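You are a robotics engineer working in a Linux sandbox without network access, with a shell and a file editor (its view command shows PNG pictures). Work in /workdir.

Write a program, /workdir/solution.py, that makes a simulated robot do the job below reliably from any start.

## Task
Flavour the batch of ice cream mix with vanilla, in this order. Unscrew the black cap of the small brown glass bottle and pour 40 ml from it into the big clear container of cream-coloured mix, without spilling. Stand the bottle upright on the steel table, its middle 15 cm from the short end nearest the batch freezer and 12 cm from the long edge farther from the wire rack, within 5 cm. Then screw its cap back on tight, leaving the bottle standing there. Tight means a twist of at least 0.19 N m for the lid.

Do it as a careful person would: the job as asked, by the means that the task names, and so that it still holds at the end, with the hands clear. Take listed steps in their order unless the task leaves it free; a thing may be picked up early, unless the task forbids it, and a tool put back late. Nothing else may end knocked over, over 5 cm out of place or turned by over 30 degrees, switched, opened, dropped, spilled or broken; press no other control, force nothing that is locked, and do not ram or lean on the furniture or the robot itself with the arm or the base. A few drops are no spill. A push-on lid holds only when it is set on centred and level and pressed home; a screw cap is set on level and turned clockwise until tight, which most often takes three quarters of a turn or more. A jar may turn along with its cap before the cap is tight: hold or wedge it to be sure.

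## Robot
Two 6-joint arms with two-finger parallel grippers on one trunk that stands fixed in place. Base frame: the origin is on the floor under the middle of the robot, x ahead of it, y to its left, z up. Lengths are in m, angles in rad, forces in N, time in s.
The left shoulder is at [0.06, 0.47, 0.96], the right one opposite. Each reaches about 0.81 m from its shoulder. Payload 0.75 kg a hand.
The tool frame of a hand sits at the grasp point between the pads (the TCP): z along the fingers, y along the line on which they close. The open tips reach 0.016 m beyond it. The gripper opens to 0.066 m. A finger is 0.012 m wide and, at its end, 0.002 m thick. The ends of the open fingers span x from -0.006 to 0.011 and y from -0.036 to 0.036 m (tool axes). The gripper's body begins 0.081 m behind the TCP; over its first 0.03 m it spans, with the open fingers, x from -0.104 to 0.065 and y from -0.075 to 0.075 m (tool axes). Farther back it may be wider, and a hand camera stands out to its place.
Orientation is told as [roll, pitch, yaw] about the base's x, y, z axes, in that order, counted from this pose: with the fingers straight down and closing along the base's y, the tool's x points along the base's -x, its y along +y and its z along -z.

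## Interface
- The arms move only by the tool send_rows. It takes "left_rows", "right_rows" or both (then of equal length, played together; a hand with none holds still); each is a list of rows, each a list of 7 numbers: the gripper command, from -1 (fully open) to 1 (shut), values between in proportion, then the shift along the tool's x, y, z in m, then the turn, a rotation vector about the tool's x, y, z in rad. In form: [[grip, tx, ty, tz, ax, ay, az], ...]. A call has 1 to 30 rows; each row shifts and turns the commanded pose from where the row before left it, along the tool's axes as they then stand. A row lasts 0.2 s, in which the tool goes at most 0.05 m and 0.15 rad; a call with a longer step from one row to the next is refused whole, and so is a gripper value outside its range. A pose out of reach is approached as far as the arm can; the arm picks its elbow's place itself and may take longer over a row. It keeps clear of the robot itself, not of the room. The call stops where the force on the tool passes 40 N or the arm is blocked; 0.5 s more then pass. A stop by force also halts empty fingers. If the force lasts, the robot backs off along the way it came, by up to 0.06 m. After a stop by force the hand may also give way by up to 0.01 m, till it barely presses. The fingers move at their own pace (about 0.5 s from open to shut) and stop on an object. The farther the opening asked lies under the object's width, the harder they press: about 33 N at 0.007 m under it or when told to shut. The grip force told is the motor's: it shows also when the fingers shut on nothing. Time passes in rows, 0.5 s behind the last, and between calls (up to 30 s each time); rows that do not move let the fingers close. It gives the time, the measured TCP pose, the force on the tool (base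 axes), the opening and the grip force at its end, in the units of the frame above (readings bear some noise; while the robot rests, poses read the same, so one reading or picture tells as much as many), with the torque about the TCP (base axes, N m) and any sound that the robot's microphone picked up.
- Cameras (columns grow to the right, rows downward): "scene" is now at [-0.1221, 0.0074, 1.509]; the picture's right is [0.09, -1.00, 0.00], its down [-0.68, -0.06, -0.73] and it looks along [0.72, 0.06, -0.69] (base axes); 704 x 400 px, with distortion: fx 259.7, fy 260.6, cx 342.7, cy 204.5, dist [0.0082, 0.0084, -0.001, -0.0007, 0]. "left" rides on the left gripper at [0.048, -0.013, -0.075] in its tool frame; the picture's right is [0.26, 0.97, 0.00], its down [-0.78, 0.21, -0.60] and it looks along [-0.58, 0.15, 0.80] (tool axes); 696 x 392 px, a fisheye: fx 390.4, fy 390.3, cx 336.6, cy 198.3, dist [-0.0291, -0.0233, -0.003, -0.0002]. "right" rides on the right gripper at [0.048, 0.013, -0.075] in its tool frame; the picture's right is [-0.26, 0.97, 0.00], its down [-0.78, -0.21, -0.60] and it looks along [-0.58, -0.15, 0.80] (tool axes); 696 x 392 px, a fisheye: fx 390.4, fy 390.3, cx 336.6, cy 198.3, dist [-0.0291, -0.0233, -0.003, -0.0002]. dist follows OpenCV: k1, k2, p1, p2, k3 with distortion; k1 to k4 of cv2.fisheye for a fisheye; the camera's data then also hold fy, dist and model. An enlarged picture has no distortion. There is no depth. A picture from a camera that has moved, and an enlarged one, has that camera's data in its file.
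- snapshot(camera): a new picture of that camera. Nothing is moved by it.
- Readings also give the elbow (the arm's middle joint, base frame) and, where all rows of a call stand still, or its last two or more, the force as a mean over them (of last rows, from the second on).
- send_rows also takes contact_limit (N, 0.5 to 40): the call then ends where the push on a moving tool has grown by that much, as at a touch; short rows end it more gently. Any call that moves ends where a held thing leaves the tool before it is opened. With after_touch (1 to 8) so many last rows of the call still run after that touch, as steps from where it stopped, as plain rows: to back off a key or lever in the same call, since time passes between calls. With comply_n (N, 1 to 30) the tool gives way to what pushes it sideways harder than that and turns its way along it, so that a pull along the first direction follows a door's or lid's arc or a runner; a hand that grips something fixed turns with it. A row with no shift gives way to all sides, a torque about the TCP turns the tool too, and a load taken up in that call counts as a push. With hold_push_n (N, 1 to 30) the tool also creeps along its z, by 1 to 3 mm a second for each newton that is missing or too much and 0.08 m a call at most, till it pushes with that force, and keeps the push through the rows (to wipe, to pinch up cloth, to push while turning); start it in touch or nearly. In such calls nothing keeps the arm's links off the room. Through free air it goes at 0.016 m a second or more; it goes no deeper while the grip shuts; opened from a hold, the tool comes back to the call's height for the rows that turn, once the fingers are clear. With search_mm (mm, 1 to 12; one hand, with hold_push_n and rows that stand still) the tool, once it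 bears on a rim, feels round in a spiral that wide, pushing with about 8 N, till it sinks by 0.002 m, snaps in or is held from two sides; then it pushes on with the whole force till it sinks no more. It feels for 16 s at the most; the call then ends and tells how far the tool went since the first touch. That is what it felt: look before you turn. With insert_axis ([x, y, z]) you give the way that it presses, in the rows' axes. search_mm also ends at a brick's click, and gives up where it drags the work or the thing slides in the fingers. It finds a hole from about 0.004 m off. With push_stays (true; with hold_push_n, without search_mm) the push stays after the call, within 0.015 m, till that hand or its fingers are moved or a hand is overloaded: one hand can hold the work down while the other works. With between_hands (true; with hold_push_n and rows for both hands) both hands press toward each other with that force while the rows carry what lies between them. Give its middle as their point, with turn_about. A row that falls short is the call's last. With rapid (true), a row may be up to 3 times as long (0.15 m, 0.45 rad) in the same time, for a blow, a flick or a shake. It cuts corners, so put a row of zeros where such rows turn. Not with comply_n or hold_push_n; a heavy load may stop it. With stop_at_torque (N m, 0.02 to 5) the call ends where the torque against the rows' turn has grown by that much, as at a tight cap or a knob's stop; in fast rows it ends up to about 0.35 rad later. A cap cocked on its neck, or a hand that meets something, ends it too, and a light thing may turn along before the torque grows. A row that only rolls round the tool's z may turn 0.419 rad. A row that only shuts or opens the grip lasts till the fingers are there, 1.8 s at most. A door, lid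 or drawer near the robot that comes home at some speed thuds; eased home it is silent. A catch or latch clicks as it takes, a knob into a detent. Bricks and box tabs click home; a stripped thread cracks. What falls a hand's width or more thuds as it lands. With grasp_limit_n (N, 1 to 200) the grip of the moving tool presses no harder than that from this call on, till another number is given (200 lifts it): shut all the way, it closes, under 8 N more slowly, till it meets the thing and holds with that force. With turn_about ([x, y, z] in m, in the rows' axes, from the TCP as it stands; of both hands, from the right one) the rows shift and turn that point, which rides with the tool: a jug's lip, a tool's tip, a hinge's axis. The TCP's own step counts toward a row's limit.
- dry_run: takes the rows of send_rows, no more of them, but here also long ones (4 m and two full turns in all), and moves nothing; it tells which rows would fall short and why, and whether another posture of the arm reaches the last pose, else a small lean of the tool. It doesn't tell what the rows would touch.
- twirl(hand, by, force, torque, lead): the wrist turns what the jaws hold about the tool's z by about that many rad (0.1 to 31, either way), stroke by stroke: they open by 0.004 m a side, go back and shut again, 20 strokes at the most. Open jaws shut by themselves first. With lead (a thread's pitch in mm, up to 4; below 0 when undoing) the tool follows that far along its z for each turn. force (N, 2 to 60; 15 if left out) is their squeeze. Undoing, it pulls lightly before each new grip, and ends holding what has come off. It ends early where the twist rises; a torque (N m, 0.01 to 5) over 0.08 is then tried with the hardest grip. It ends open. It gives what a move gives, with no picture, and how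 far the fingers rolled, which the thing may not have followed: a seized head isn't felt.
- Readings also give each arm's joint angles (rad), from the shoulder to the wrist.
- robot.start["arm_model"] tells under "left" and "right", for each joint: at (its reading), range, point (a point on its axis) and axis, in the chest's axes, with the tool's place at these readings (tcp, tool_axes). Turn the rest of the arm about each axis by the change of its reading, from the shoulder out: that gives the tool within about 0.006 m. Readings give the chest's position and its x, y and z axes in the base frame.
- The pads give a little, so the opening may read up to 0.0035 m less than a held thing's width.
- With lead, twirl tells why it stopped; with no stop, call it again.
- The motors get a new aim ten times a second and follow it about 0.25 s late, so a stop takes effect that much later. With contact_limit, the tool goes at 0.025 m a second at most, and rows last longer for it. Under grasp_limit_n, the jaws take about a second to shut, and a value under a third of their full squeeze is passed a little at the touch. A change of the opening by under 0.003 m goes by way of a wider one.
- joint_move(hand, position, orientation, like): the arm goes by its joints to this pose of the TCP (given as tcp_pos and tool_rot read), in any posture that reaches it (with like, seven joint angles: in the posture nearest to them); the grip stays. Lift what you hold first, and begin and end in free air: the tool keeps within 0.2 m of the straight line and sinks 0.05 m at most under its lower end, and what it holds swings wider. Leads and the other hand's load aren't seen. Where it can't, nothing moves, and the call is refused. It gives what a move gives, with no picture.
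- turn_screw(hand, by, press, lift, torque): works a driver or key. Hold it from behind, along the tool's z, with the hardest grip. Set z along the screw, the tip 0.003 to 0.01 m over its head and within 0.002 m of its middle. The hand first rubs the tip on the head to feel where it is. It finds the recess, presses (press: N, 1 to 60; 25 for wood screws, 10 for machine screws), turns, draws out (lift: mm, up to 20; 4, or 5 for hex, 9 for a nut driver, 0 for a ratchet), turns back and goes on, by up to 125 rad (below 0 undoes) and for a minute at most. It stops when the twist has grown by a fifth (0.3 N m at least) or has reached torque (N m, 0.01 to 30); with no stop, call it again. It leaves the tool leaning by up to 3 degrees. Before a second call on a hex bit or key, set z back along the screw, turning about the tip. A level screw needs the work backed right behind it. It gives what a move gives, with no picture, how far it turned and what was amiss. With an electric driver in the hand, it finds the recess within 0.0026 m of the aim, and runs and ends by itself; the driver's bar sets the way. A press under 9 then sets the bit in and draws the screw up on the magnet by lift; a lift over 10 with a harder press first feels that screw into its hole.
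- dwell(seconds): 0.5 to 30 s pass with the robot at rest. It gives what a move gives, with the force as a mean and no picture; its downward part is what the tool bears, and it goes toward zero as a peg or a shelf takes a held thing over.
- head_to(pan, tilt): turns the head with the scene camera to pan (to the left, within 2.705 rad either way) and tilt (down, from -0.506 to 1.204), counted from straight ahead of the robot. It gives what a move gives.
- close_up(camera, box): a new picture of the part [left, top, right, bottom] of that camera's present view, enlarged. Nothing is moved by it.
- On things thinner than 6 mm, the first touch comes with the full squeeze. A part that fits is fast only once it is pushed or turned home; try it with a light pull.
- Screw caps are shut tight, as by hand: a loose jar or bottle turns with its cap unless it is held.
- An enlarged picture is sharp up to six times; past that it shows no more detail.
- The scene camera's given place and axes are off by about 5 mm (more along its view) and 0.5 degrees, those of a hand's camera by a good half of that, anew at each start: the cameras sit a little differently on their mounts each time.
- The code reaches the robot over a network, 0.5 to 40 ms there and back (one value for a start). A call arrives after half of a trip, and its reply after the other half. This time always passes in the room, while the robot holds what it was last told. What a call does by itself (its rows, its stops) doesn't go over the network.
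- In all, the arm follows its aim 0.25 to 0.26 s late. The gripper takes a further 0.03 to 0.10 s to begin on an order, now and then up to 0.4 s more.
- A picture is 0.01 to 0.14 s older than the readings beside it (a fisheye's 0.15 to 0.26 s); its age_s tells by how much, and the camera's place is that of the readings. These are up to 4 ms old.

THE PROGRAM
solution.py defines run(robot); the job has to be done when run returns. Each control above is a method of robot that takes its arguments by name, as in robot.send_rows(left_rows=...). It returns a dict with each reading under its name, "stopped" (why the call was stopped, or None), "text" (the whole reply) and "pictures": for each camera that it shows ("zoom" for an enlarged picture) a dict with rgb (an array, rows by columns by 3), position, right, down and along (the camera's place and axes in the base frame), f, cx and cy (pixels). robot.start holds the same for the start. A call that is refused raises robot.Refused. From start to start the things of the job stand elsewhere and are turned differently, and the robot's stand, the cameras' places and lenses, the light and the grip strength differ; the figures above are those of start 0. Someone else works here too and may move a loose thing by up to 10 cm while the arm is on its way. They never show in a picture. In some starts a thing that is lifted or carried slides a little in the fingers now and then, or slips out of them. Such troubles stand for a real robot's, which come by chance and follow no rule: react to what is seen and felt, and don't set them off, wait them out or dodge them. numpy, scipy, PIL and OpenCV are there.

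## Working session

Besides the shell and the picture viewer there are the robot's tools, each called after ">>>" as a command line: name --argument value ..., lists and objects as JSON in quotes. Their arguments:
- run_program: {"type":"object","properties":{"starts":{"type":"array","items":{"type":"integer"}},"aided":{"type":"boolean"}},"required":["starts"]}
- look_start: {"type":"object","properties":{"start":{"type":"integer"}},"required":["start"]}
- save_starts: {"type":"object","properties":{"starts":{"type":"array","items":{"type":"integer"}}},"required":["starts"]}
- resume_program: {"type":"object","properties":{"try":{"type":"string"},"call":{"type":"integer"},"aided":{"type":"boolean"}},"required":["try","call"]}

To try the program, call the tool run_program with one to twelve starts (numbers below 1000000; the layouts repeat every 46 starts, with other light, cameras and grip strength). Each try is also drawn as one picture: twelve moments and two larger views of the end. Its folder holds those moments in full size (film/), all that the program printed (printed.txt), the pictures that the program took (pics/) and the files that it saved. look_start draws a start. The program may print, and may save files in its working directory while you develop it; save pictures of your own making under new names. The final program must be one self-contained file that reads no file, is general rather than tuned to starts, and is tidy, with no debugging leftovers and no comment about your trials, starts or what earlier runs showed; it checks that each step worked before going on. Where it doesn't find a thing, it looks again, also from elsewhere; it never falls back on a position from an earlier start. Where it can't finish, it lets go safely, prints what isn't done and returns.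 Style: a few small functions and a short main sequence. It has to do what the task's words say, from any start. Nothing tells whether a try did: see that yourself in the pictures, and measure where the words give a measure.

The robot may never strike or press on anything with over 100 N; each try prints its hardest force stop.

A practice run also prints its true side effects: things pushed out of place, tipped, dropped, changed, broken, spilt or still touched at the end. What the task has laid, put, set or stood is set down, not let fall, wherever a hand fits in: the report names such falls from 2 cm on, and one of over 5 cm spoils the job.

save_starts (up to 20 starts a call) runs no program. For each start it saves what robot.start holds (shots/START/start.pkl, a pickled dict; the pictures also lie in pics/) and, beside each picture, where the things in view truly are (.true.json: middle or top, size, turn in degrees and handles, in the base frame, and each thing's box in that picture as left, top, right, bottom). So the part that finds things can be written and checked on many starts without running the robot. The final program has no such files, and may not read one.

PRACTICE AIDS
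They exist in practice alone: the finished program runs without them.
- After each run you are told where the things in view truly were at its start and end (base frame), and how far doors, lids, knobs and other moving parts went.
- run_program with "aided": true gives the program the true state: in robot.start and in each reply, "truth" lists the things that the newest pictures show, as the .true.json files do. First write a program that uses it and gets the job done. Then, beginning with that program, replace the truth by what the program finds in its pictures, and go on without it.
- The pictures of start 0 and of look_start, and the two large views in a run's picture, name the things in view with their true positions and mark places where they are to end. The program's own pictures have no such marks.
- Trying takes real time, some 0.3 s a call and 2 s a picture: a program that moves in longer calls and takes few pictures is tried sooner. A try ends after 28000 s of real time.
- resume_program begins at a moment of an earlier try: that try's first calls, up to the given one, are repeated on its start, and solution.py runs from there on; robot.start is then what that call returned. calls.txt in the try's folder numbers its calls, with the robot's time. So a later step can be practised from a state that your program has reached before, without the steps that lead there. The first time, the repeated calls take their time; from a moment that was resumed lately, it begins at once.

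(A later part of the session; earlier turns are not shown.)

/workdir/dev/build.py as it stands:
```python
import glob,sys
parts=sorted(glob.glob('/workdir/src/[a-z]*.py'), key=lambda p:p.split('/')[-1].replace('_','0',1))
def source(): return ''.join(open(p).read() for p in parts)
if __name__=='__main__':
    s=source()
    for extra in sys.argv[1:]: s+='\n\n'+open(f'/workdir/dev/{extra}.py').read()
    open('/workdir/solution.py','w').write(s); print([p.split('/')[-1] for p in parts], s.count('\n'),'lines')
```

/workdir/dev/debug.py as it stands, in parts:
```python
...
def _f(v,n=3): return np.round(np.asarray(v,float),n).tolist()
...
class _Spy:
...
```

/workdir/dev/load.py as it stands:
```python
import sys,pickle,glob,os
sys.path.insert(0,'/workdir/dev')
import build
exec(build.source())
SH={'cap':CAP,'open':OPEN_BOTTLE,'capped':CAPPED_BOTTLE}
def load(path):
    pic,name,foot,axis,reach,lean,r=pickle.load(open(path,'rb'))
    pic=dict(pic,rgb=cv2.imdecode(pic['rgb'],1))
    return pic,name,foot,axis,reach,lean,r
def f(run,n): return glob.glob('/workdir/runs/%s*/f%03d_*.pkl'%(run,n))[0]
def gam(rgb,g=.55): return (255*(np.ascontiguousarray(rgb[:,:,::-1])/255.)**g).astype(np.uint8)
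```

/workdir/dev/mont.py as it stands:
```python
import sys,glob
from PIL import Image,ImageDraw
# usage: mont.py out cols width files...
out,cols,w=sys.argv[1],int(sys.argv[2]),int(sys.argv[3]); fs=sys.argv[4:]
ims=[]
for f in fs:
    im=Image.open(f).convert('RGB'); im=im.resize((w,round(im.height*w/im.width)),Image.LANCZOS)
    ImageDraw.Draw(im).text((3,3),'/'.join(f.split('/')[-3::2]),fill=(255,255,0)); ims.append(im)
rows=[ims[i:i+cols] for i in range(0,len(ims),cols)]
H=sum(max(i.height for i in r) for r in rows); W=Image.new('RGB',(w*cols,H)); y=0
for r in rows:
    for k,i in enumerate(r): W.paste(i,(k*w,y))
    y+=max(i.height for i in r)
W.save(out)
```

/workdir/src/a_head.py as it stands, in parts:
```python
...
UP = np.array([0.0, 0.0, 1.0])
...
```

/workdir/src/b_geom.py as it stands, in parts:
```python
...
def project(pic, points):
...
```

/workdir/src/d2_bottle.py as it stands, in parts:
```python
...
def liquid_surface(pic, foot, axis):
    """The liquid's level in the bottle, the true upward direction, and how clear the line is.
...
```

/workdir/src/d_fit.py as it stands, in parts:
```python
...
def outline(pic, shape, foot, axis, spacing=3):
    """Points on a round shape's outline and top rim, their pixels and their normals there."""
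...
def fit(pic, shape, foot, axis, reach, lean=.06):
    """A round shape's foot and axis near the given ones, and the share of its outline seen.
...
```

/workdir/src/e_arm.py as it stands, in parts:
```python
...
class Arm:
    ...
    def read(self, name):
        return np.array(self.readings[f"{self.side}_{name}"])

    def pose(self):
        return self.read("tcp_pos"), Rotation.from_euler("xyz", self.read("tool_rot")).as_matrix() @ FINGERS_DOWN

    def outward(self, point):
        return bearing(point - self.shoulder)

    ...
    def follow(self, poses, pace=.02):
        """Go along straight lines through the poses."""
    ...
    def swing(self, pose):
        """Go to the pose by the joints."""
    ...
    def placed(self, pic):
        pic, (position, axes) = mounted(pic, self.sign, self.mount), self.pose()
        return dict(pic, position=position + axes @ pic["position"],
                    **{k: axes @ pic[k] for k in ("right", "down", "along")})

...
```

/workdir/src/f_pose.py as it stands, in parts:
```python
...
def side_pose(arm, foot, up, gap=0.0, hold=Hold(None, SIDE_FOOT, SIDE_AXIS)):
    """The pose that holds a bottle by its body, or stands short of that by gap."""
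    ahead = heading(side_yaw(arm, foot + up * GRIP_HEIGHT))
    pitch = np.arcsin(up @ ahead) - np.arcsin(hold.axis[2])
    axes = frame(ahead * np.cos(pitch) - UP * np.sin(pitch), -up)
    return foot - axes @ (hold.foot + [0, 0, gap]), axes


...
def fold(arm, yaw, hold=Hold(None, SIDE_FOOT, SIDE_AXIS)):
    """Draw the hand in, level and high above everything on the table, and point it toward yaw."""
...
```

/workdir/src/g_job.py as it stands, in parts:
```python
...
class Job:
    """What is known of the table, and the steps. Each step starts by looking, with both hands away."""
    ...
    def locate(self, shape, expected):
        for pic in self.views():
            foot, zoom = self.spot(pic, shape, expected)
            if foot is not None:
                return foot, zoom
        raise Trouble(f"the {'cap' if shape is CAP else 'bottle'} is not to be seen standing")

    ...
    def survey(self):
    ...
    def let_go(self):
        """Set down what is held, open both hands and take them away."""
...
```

View /tmp/m.png

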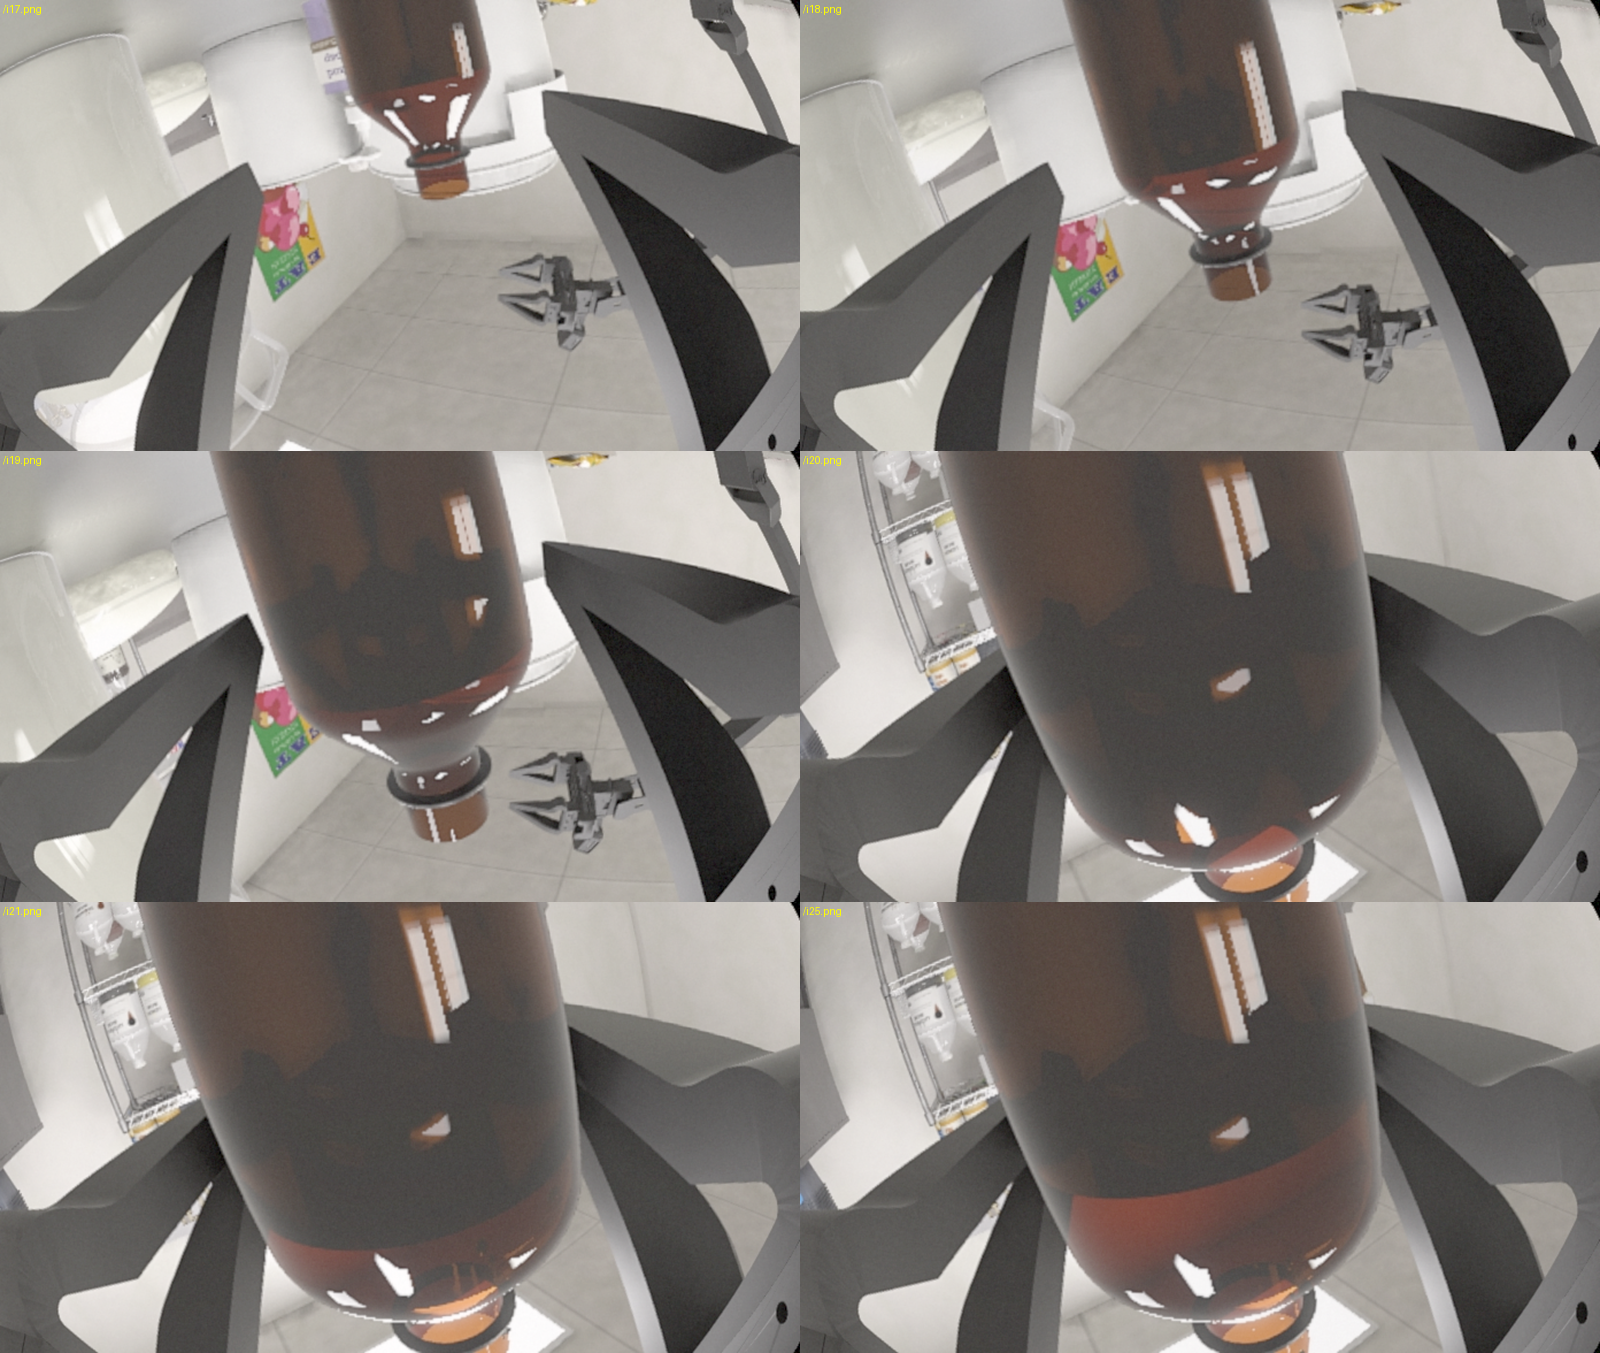

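```bash
cd /workdir && python3 -c "
import json,glob
for t in json.load(open('shots/0/pics/000_scene.true.json'))['things']: print(t)
" 2>&1 | cut -c1-330; tail -30 runs/025_start0/printed.txt | cut -c1-300 | tail -5; cat runs/025_start0/calls.txt | head -5
```

```text
{'name': 'vanilla extract bottle', 'centre': [0.321, 0.051, 0.957], 'size': [0.059, 0.059, 0.135], 'yaw': -145.0, 'tilt': 0, 'foot_top_z': [0.89, 1.025], 'box': [331, 227, 354, 264]}
{'name': 'clear mix container', 'centre': [0.545, -0.095, 1.032], 'size': [0.218, 0.245, 0.284], 'yaw': 95.0, 'tilt': 0, 'foot_top_z': [0.89, 1.174], 'box': [362, 111, 446, 224]}
{'name': 'big white pail', 'centre': [0.45, 0.421, 1.007], 'size': [0.31, 0.31, 0.235], 'yaw': -20.0, 'tilt': 0, 'foot_top_z': [0.89, 1.125], 'box': [144, 131, 276, 246]}
{'name': 'tall white ice cream tub', 'centre': [0.45, 0.421, 1.027], 'size': [0.25, 0.246, 0.266], 'yaw': -90.0, 'tilt': 0, 'foot_top_z': [0.894, 1.16], 'box': [149, 119, 261, 187]}
{'name': 'white tasting spoon', 'centre': [0.471, 0.661, 0.951], 'size': [0.166, 0.022, 0.004], 'yaw': -50.0, 'tilt': 48, 'foot_top_z': [0.889, 1.014], 'box': [150, 194, 160, 212]}
{'name': 'soap pump', 'centre': [0.479, 0.2, 1.066], 'handles': [[0.475, 0.203, 1.072]], 'moves': 'slides', 'axis': [0.0, 0.0, -1.0], 'now': -0.0, 'shut_open': [0.0, 0.013], 'box': [291, 165, 305, 178]}
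{'name': 'white tasting spoon', 'centre': [0.48, 0.678, 0.946], 'size': [0.166, 0.022, 0.004], 'yaw': -58.0, 'tilt': 41, 'foot_top_z': [0.889, 1.002], 'box': [145, 192, 158, 209]}
{'name': 'caramel-stained tasting spoon', 'centre': [0.491, 0.686, 0.943], 'size': [0.166, 0.022, 0.004], 'yaw': -66.0, 'tilt': 38, 'foot_top_z': [0.89, 0.996], 'box': [144, 191, 157, 205]}
{'name': 'tub of tasting spoons', 'centre': [0.49, 0.688, 0.946], 'size': [0.146, 0.146, 0.112], 'yaw': -90.0, 'tilt': 0, 'foot_top_z': [0.89, 1.002], 'box': [120, 166, 172, 214]}
{'name': 'lilac hand soap', 'centre': [0.475, 0.203, 0.965], 'size': [0.066, 0.044, 0.151], 'yaw': 2.0, 'tilt': 0, 'foot_top_z': [0.89, 1.041], 'box': [290, 177, 308, 221]}
{'name': 'lid', 'centre': [0.321, 0.051, 1.021], 'size': [0.029, 0.029, 0.015], 'yaw': -145.0, 'tilt': 0, 'foot_top_z': [1.013, 1.028], 'box': [337, 218, 348, 231]}
{'name': 'lid', 'centre': [0.745, 0.528, 1.183], 'size': [0.043, 0.043, 0.014], 'yaw': -80.0, 'tilt': 0, 'foot_top_z': [1.176, 1.19], 'box': [207, 85, 222, 95]}
[367.0 #291]   swing r [0.264, -0.173, 1.34] err [4.6, 6.0, -9.6] [-1.7, 0.8, -0.1] q [0.97, -0.52, 0.0, 1.65, -0.01, 0.69, 0.0] (1)
[368.5 #292]   swing r [0.404, -0.364, 1.34] err [5.2, 3.1, -8.2] [-0.4, 1.4, 0.3] q [0.3, -0.52, 0.0, 1.65, 0.01, 0.68, -0.01] (1)
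[369.7 #293]   set_grip l -1.0 w 0.0659 F 0 (1)
[374.9 #295]   swing l [0.218, 0.147, 1.34] err [3.6, -7.5, -13.8] [1.7, 0.8, 0.0] q [1.12, -0.52, 0.0, 1.67, 0.0, 0.67, 0.0] (1)
[376.6 #296]   swing l [0.404, 0.364, 1.34] err [6.6, -3.7, -10.3] [0.5, 1.5, -0.2] q [0.3, -0.52, 0.0, 1.66, -0.0, 0.68, 0.0] (1)
1 1.9 s send_rows
2 3.0 s send_rows
3 4.0 s joint_move
4 6.2 s joint_move
5 7.3 s joint_move
```

```bash
cd /workdir && cat > /tmp/a.py <<'E'
exec(open('/workdir/dev/load.py').read())
for n in (33,34,35):
    pic,name,foot,axis,reach,lean,r=load(f('025_start0',n))
    print(n,liquid_surface(pic,r[0],r[1]))
for n in (37,38,40,41):
    pic,name,foot,axis,reach,lean,r=load(f('025_start0',n))
    im=gam(pic['rgb']); uv=outline(pic,SH[name],r[0],r[1],3)[1]
    c=project(pic,r[0]+r[1]*.11); x0,y0=int(c[0]-130),max(0,int(c[1]-150))
    big=cv2.resize(im[y0:y0+260,x0:x0+260],None,fx=3.5,fy=3.5,interpolation=cv2.INTER_CUBIC)
    for u,v in uv: cv2.circle(big,(int((u-x0+.5)*3.5),int((v-y0+.5)*3.5)),1,(0,255,0),-1)
    cv2.imwrite('/tmp/i%d.png'%n,big)
E
python3 /tmp/a.py && python3 dev/mont.py /tmp/m.png 2 910 /tmp/i37.png /tmp/i38.png /tmp/i40.png /tmp/i41.png; ls runs/025_start5 runs/025_start4 runs/025_start1 | grep pkl | tr '\n' ' '
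```

```text
33 (np.float64(0.06899999999999985), array([-0.0072504 , -0.0384639 ,  0.99923369]), np.float32(0.13567561))
34 (np.float64(0.06819999999999986), array([-0.03472943, -0.08664458,  0.99563376]), np.float32(0.12561585))
35 (np.float64(0.06919999999999984), array([-0.03927371, -0.0875989 ,  0.99538134]), np.float32(0.18181257))
f001_spot.pkl f002_close_in.pkl f003_close_in.pkl f004_spot.pkl f005_close_in.pkl f006_close_in.pkl f007_close_in.pkl f008_spot.pkl f009_spot.pkl f010_close_in.pkl f011_close_in.pkl f012_close_in.pkl f001_spot.pkl f002_spot.pkl f003_close_in.pkl f004_close_in.pkl f005_close_in.pkl f001_spot.pkl f002_spot.pkl f003_close_in.pkl f004_close_in.pkl f005_close_in.pkl f006_look_at_load.pkl f007_spot.pkl f008_close_in.pkl f009_close_in.pkl f010_spot.pkl f011_spot.pkl f012_close_in.pkl f013_close_in.pkl f014_close_in.pkl 
```

View /tmp/m.png

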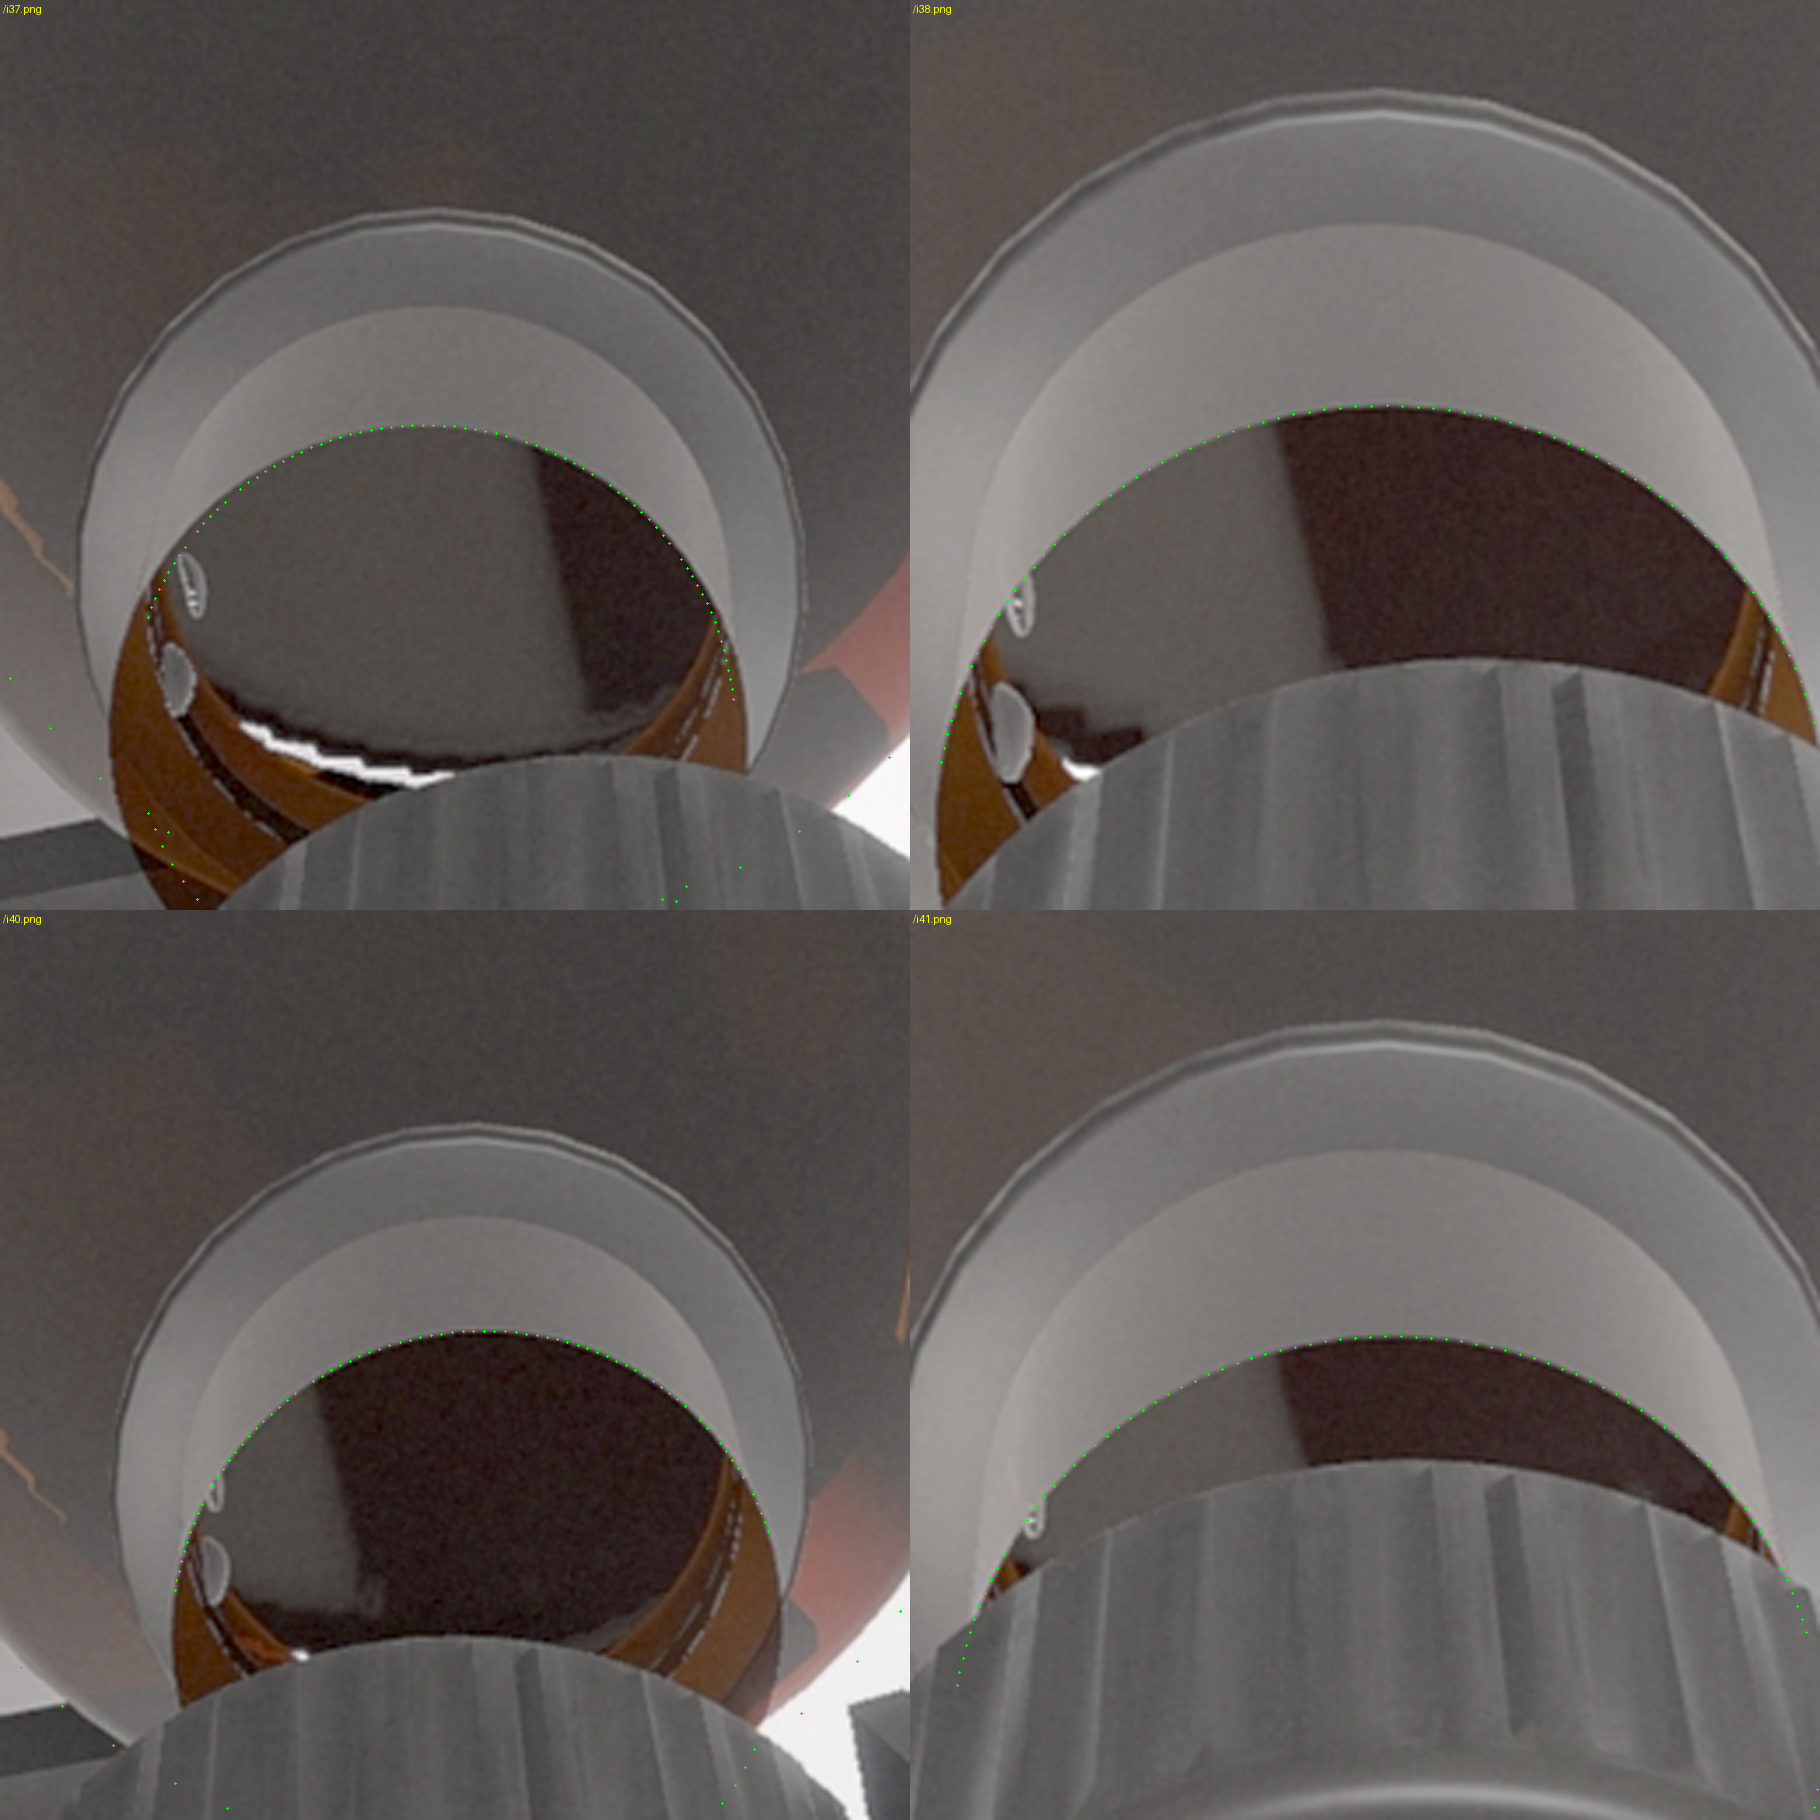

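```bash
cd /workdir && ./show 025_start5 "fit|TRUE" | head -40; cat > /tmp/a.py <<'E'
exec(open('/workdir/dev/load.py').read())
for k,(run,n) in enumerate([('025_start0',8),('025_start0',9),('025_start5',3),('025_start5',4),('025_start1',2),('025_start1',3),('025_start0',30),('025_start0',31),('025_start0',36)]):
    pic,name,foot,axis,reach,lean,r=load(f(run,n))
    im=gam(pic['rgb']); uv=outline(pic,SH[name],r[0],r[1],3)[1]
    top=r[0]+r[1]*(SH[name][-1][1]-.01)
    c=project(pic,top); h=int(.035*pic['f']/np.linalg.norm(top-pic['position'])); x0,y0=max(0,int(c[0]-h)),max(0,int(c[1]-h)); s=600/(2*h)
    big=cv2.resize(im[y0:y0+2*h,x0:x0+2*h],None,fx=s,fy=s,interpolation=cv2.INTER_CUBIC)
    for u,v in uv: cv2.circle(big,(int((u-x0+.5)*s),int((v-y0+.5)*s)),1,(0,255,0),-1)
    cv2.imwrite('/tmp/j%d.png'%k,big); print(run,n,name,pic['f'],pic['rgb'].shape)
E
python3 /tmp/a.py && python3 dev/mont.py /tmp/m.png 3 600 /tmp/j[0-8].png
```

```text
        TRUE vanilla [0.491, 0.037, 0.957] yaw -3.0 tilt 0
        TRUE vanilla [0.491, 0.037, 0.957] yaw -3.0 tilt 0
        TRUE vanilla [0.491, 0.037, 0.957] yaw -3.0 tilt 0
        TRUE vanilla [0.491, 0.037, 0.957] yaw -3.0 tilt 0
[ 13.2 #15]   fit 1 spot capped q 0.55 foot [0.4807, 0.0412, 0.8899] d mm [-3.3, -0.1, -0.1] axis [-0.001, -0.001, 1.0]
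        TRUE vanilla [0.491, 0.037, 0.957] yaw -3.0 tilt 0
        TRUE lid [0.491, 0.037, 1.021] yaw -3.0 tilt 0
[ 26.4 #19]   fit 2 spot capped q 0.56 foot [0.4808, 0.0412, 0.8898] d mm [0.1, -0.0, -0.1] axis [-0.001, -0.001, 1.0]
[ 28.3 #21]   fit 3 close_in capped q 0.94 foot [0.4825, 0.0495, 0.8883] d mm [1.8, 8.3, -1.6] axis [0.036, -0.027, 0.999]
[ 31.1 #24]   fit 4 close_in capped q 0.91 foot [0.4841, 0.0467, 0.8953] d mm [1.6, -2.8, 7.1] axis [0.035, -0.022, 0.999]
[ 32.5 #26]   fit 5 close_in capped q 0.80 foot [0.4876, 0.0487, 0.8893] d mm [3.5, 2.0, -6.1] axis [0.032, -0.012, 0.999]
[ 42.0 #33]   fit 6 look_at_load capped q 0.55 foot [0.0651, 0.0006, 0.0062] d mm [-5.4, 0.6, -5.8] axis [-0.979, -0.009, -0.202]
        TRUE vanilla [0.381, -0.076, 0.957] yaw -2.0 tilt 0
        TRUE lid [0.381, -0.076, 1.021] yaw -2.0 tilt 0
        TRUE vanilla [0.381, -0.076, 0.957] yaw -2.0 tilt 0
        TRUE lid [0.381, -0.076, 1.021] yaw -2.0 tilt 0
[ 57.5 #47]   fit 7 spot capped q 0.73 foot [0.3721, -0.0707, 0.8899] d mm [2.4, 2.2, -0.1] axis [-0.001, 0.001, 1.0]
[ 65.0 #52]   fit 8 close_in capped q 0.55 foot [0.3778, -0.0818, 0.8777] d mm [5.8, -11.0, -12.2] axis [0.012, 0.033, 0.999]
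[ 67.5 #55]   fit 9 close_in capped q 0.43 foot [0.3819, -0.084, 0.8873] d mm [4.1, -2.2, 9.6] axis [-0.005, 0.041, 0.999]
        TRUE vanilla [0.375, -0.085, 0.961] yaw 132.0 tilt 3
        TRUE lid [0.377, -0.083, 1.024] yaw 132.0 tilt 3
[ 77.5 #63]   fit 10 spot capped q 0.40 foot [0.3699, -0.0806, 0.8899] d mm [-2.2, -9.8, -0.0] axis [0.0, 0.0, 1.0]
[ 77.5 #64]   fit 11 spot capped q 0.36 foot [0.3694, -0.0805, 0.89] d mm [2.3, 0.4, 0.0] axis [0.001, -0.0, 1.0]
[ 83.0 #66]   fit 12 close_in capped q 0.72 foot [0.3748, -0.0915, 0.8811] d mm [2.8, -20.8, -8.8] axis [-0.011, 0.008, 1.0]
[ 85.1 #68]   fit 13 close_in capped q 0.79 foot [0.3786, -0.0969, 0.8891] d mm [3.8, -5.3, 8.0] axis [-0.025, 0.012, 1.0]
[ 86.5 #70]   fit 14 close_in capped q 0.77 foot [0.3768, -0.0923, 0.8901] d mm [-1.8, 4.6, 1.0] axis [-0.008, -0.008, 1.0]
025_start0 8 capped 1023.6 (696, 696, 3)
025_start0 9 capped 1154.0 (696, 696, 3)
025_start5 3 capped 390.4 (392, 696, 3)
025_start5 4 capped 390.4 (392, 696, 3)
025_start1 2 capped 1035.8 (696, 696, 3)
025_start1 3 capped 1186.5 (696, 696, 3)
025_start0 30 cap 390.4 (392, 696, 3)
025_start0 31 cap 1078.1 (696, 696, 3)
025_start0 36 cap 390.4 (392, 696, 3)
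```

View /tmp/m.png

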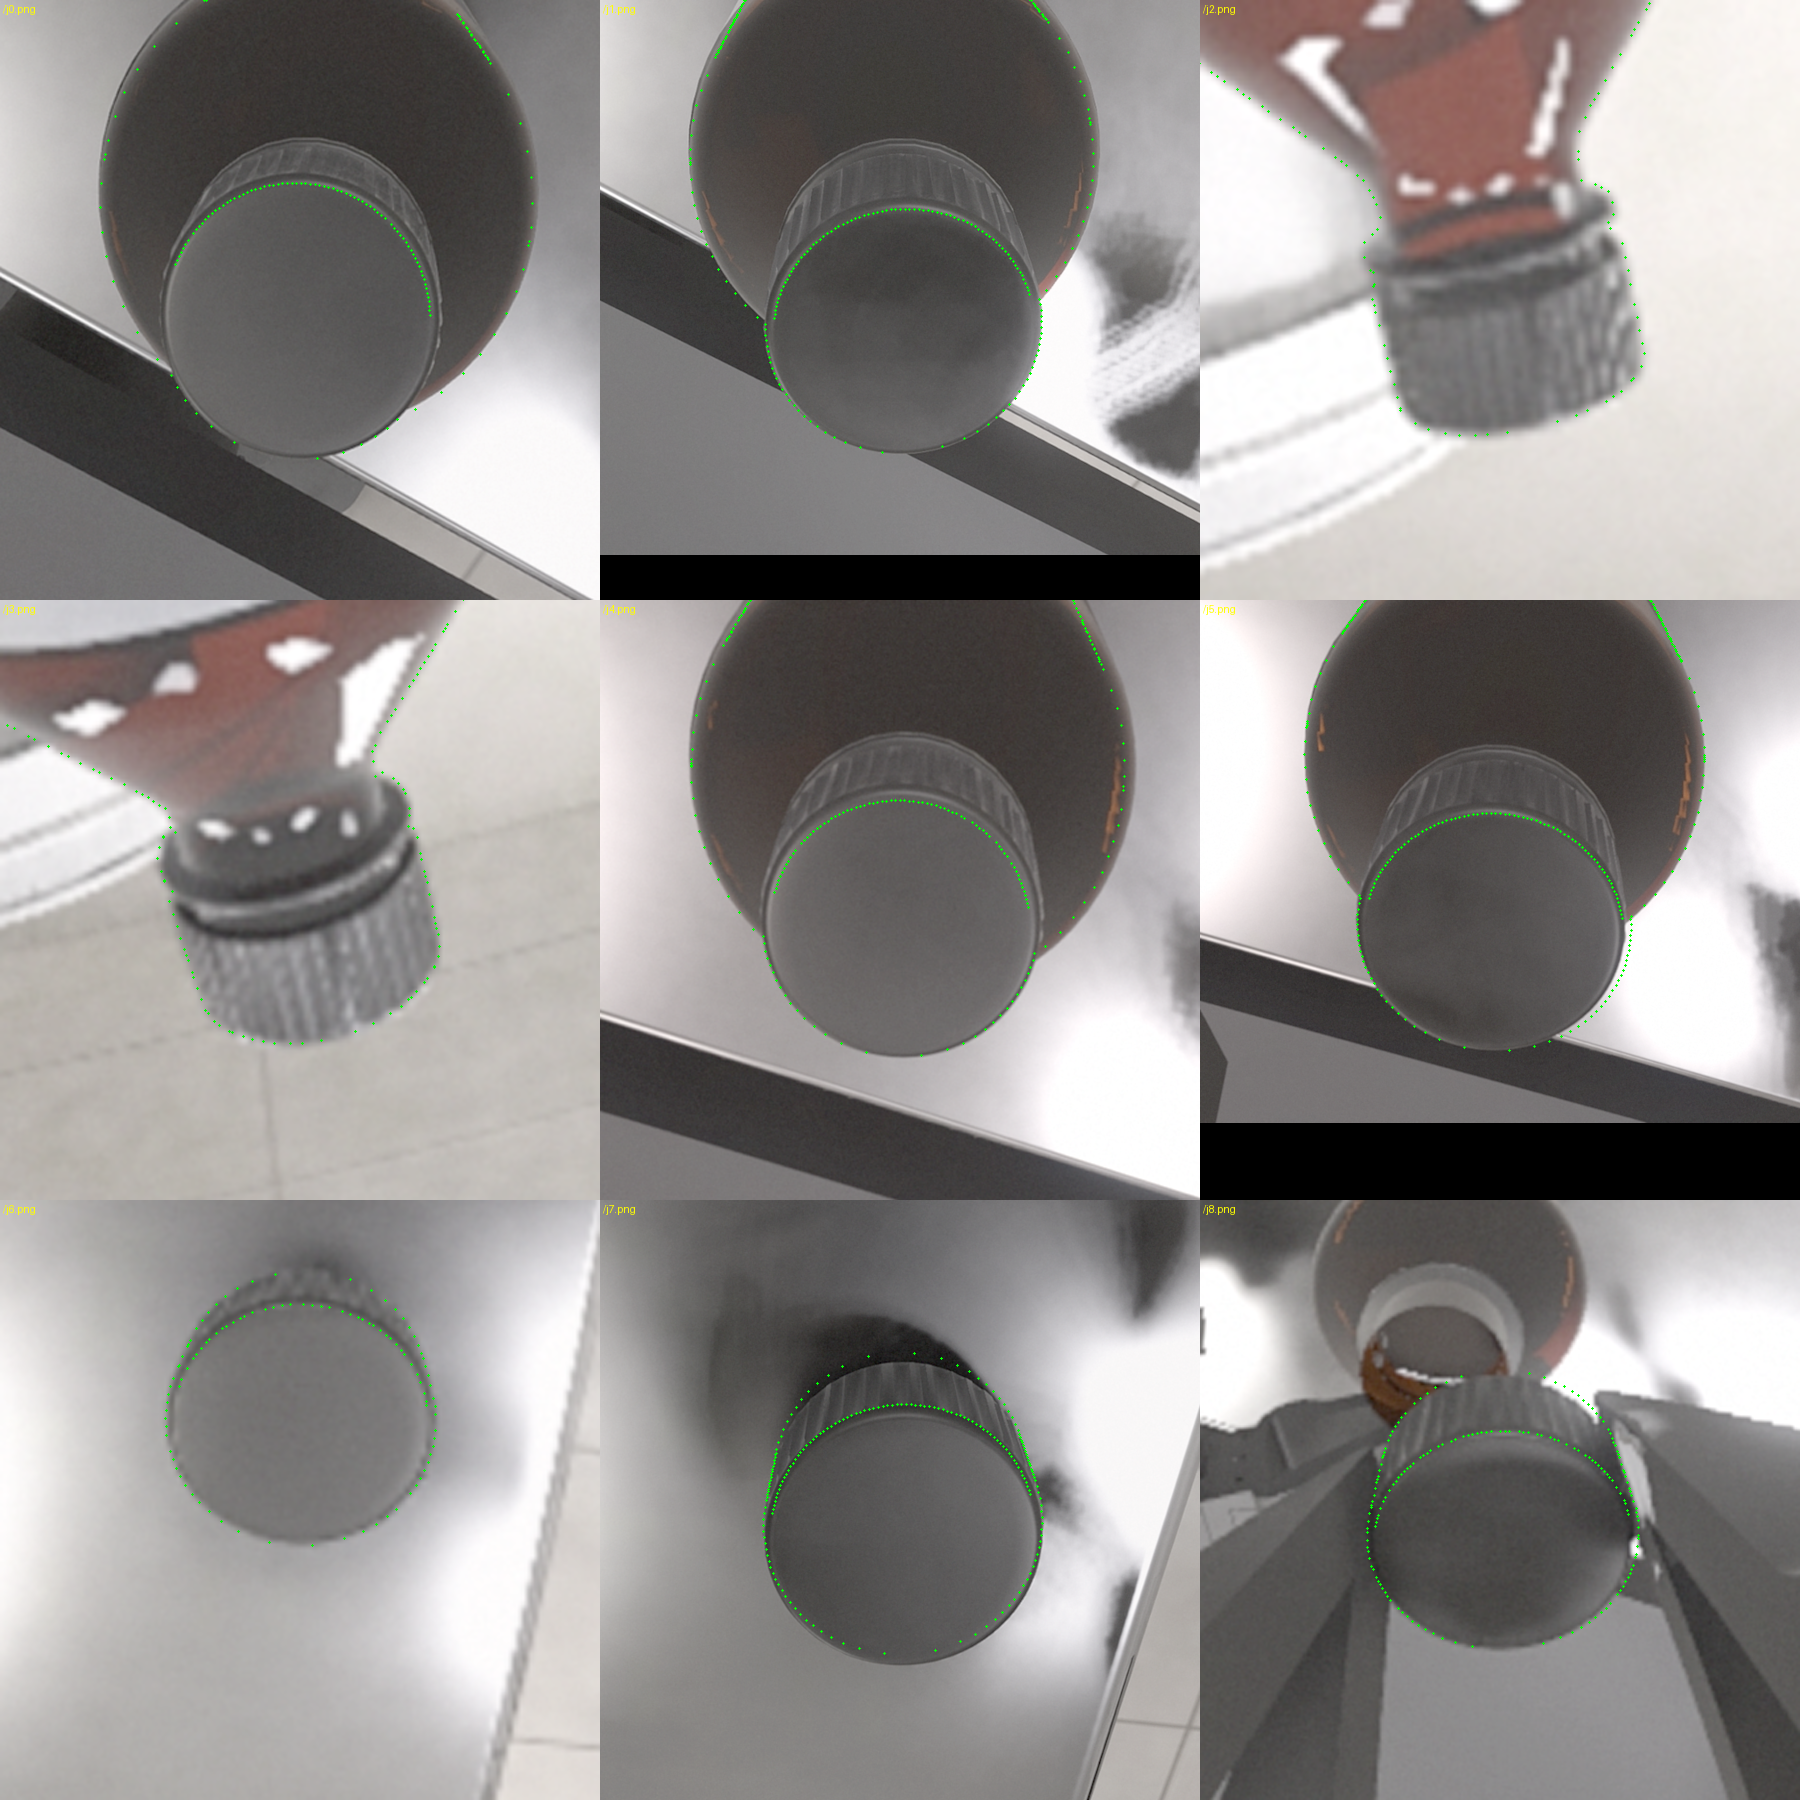

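```bash
cd /workdir && ./show 025_start5 | sed -n 18,40p; cat > dev/x_time.py <<'E'
def run(robot):
    robot=_Spy(robot); job=Job(robot); _R['job']=job
    job.let_go(); job.survey(); job.bottle=job.locate(job.shape,None)[0]
    arm=job.worker
    fold(arm, arm.outward(job.bottle))
    position, axes = side_pose(arm, job.bottle, UP, .11)
    arm.swing((position + UP * .1, axes))
    foot,up=job.bottle,UP
    for gap in (.11,.06,.025,.06,.11,.06,.025):
        arm.follow([side_pose(arm,foot,up,gap)]); print('GAP',gap)
        for k in range(3):
            r=robot.snapshot(camera=arm.side); pic=r['pictures'][arm.side]
            old=arm.pose()[0]; print('   keys',[k for k in r if 'tcp' in k or k=='t'], r.get('t'), 'age',pic.get('age_s'),'pose',_f(old,4),'cam',_f(pic['position'],4))
            foot,up,q=fit(arm.placed(pic),job.shape,foot,up,.015)
            arm.readings.update(robot.dwell(seconds=.5))
E
python3 dev/build.py debug x_time
```

```text
        TRUE vanilla [0.491, 0.037, 0.957] yaw -3.0 tilt 0
[ 13.2 #13]   find_container 1.76 [0.618, -0.216, 0.89]
        TRUE vanilla [0.491, 0.037, 0.957] yaw -3.0 tilt 0
[ 13.2 #14]   find_bottle 0.74 [0.484, 0.041, 0.89]
[ 13.2 #15]   fit 1 spot capped q 0.55 foot [0.4807, 0.0412, 0.8899] d mm [-3.3, -0.1, -0.1] axis [-0.001, -0.001, 1.0]
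[ 13.2 #15] LIFT_BOTTLE right
[ 13.2 #15] HOLD_BOTTLE right
[ 24.7 #16]   swing r [0.289, -0.192, 1.34] err [5.6, 4.1, -9.2] [-1.2, 1.0, -0.4] q [0.88, -0.52, 0.0, 1.66, -0.01, 0.68, 0.0] (1)
[ 26.4 #17]   swing r [0.414, -0.04, 1.084] err [0.5, -0.8, -2.8] [-0.6, 0.4, -0.5] q [0.88, 0.1, 0.0, 1.9, 0.04, -0.21, -0.04] (1)
        TRUE vanilla [0.491, 0.037, 0.957] yaw -3.0 tilt 0
        TRUE lid [0.491, 0.037, 1.021] yaw -3.0 tilt 0
[ 26.4 #19]   fit 2 spot capped q 0.56 foot [0.4808, 0.0412, 0.8898] d mm [0.1, -0.0, -0.1] axis [-0.001, -0.001, 1.0]
[ 28.3 #20]   settle r [0.414, -0.04, 0.984] err [-0.9, 2.4, 2.0] [0.6, 0.2, 0.7] q [0.88, 0.29, 0.0, 2.03, -0.03, -0.54, 0.03] (1)
[ 28.3 #21]   fit 3 close_in capped q 0.94 foot [0.4825, 0.0495, 0.8883] d mm [1.8, 8.3, -1.6] axis [0.036, -0.027, 0.999]
[ 31.1 #23]   settle r [0.45, 0.004, 0.972] err [1.9, 0.9, -1.1] [0.0, 0.6, -0.3] q [0.88, 0.46, 0.0, 1.78, 0.0, -0.46, 0.05] (2)
[ 31.1 #24]   fit 4 close_in capped q 0.91 foot [0.4841, 0.0467, 0.8953] d mm [1.6, -2.8, 7.1] axis [0.035, -0.022, 0.999]
[ 32.5 #25]   settle r [0.473, 0.029, 0.972] err [0.6, 2.0, 3.3] [-0.3, -0.8, 0.3] q [0.88, 0.54, 0.0, 1.63, 0.0, -0.39, 0.03] (1)
[ 32.5 #26]   fit 5 close_in capped q 0.80 foot [0.4876, 0.0487, 0.8893] d mm [3.5, 2.0, -6.1] axis [0.032, -0.012, 0.999]
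[ 34.4 #27]   settle r [0.492, 0.05, 0.961] err [-0.1, 0.5, 0.1] [-0.4, -0.3, 0.0] q [0.88, 0.64, 0.0, 1.49, 0.0, -0.34, 0.02] (1)
[ 35.5 #28]   set_grip r 1.0 w 0.0532 F 33 (1)
[ 38.5 #30]   settle r [0.493, 0.05, 0.986] err [0.5, -0.8, 0.1] [-0.4, -0.3, -0.1] q [0.88, 0.6, 0.0, 1.47, 0.01, -0.27, 0.01] (2)
[ 38.5 #30] STAND_BOTTLE right [0.37, -0.073, 0.89]
[ 40.3 #31]   settle r [0.436, -0.007, 0.989] err [2.4, 0.7, 8.3] [0.9, -0.9, -0.2] q [0.89, 0.37, 0.0, 1.85, 0.0, -0.45, 0.03] (1)
['a_head.py', 'b_geom.py', 'c_scene.py', 'd_fit.py', 'd2_bottle.py', 'e_arm.py', 'f_pose.py', 'g_job.py'] 1140 lines
```

>>> run_program --starts '[5]' --aided true

```text
start 5: the program ran to its end; ended at 68 s after 65 calls; force stops 0; side effects: none; picture: runs/026_start5/film.png
truly, at the start (base frame, m): vanilla extract bottle middle [0.491, 0.037, 0.957], turned -3.0 degrees; clear mix container middle [0.633, -0.23, 1.032], turned 127.0 degrees
truly, at the end (base frame, m): vanilla extract bottle middle [0.491, 0.037, 0.957], turned -3.0 degrees; clear mix container middle [0.633, -0.23, 1.032], turned 127.0 degrees; lid middle [0.491, 0.037, 1.021], turned -3.0 degrees; lilac hand soap middle [0.727, 0.055, 0.965], turned -43.0 degrees; soap pump middle [0.728, 0.05, 1.066], slid to -0.0 (shut 0.0, open 0.013); tall white ice cream tub middle [0.863, 0.227, 1.027], turned -135.0 degrees; big white pail middle [0.863, 0.227, 1.007], turned -65.0 degrees
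truly, parts that move: soap pump slides from 0 (shut) to 13 (open) mm: -0 at the start, -0 to -0 on the way, -0 at the end
5, 0.999]
GAP 0.06
   keys [] None age 0.243 pose [0.4534, 0.0025, 0.9564] cam [0.3877, -0.0521, 0.9279]
[ 44.4 #39]   fit 11 run capped q 0.84 foot [0.4801, 0.0394, 0.8961] d mm [-3.4, -5.6, 3.7] axis [0.025, -0.032, 0.999]
   keys [] None age 0.229 pose [0.4526, 0.0016, 0.9565] cam [0.3868, -0.0527, 0.9281]
[ 46.2 #41]   fit 12 run capped q 0.92 foot [0.4839, 0.0457, 0.893] d mm [3.8, 6.3, -3.1] axis [0.032, -0.025, 0.999]
   keys [] None age 0.242 pose [0.4524, 0.0015, 0.9566] cam [0.3866, -0.0529, 0.9282]
[ 47.8 #43]   fit 13 run capped q 0.89 foot [0.4839, 0.0459, 0.893] d mm [0.0, 0.2, 0.0] axis [0.031, -0.026, 0.999]
GAP 0.11
   keys [] None age 0.228 pose [0.4195, -0.0349, 0.9886] cam [0.3547, -0.0893, 0.9575]
[ 50.7 #46]   fit 14 run capped q 0.88 foot [0.4795, 0.043, 0.8976] d mm [-4.4, -3.0, 4.6] axis [0.039, -0.018, 0.999]
   keys [] None age 0.217 pose [0.4191, -0.0355, 0.9885] cam [0.3543, -0.0898, 0.9573]
[ 52.3 #48]   fit 15 run capped q 0.95 foot [0.4831, 0.0472, 0.894] d mm [3.6, 4.2, -3.6] axis [0.04, -0.016, 0.999]
   keys [] None age 0.222 pose [0.419, -0.0357, 0.989] cam [0.3543, -0.09, 0.9579]
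[ 53.8 #50]   fit 16 run capped q 0.94 foot [0.4829, 0.0475, 0.8938] d mm [-0.2, 0.3, -0.2] axis [0.04, -0.017, 0.999]
GAP 0.06
   keys [] None age 0.234 pose [0.4474, -0.0011, 0.9934] cam [0.3827, -0.0549, 0.9613]
[ 56.5 #53]   fit 17 run capped q 0.91 foot [0.4863, 0.0519, 0.8914] d mm [3.4, 4.4, -2.5] axis [0.046, -0.011, 0.999]
   keys [] None age 0.23 pose [0.448, -0.0003, 0.9933] cam [0.3831, -0.0544, 0.9613]
[ 58.1 #55]   fit 18 run capped q 0.91 foot [0.4825, 0.0464, 0.8934] d mm [-3.8, -5.5, 2.1] axis [0.043, -0.015, 0.999]
   keys [] None age 0.218 pose [0.4481, -0.0, 0.9936] cam [0.3832, -0.0541, 0.9615]
[ 59.7 #57]   fit 19 run capped q 0.92 foot [0.4827, 0.0464, 0.8934] d mm [0.2, 0.1, -0.0] axis [0.04, -0.017, 0.999]
GAP 0.025
   keys [] None age 0.238 pose [0.4694, 0.0282, 0.9693] cam [0.4049, -0.0271, 0.9398]
[ 62.5 #60]   fit 20 run capped q 0.79 foot [0.4862, 0.0482, 0.8886] d mm [3.5, 1.7, -4.8] axis [0.039, -0.013, 0.999]
   keys [] None age 0.241 pose [0.4703, 0.0288, 0.9697] cam [0.4061, -0.0267, 0.9402]
[ 64.5 #62]   fit 21 run capped q 0.71 foot [0.483, 0.0448, 0.8924] d mm [-3.2, -3.4, 3.8] axis [0.036, -0.019, 0.999]
   keys [] None age 0.237 pose [0.4706, 0.0289, 0.9699] cam [0.4064, -0.0265, 0.9404]
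[ 66.1 #64]   fit 22 run capped q 0.68 foot [0.4832, 0.0451, 0.8924] d mm [0.2, 0.3, -0.1] axis [0.033, -0.023, 0.999]
```

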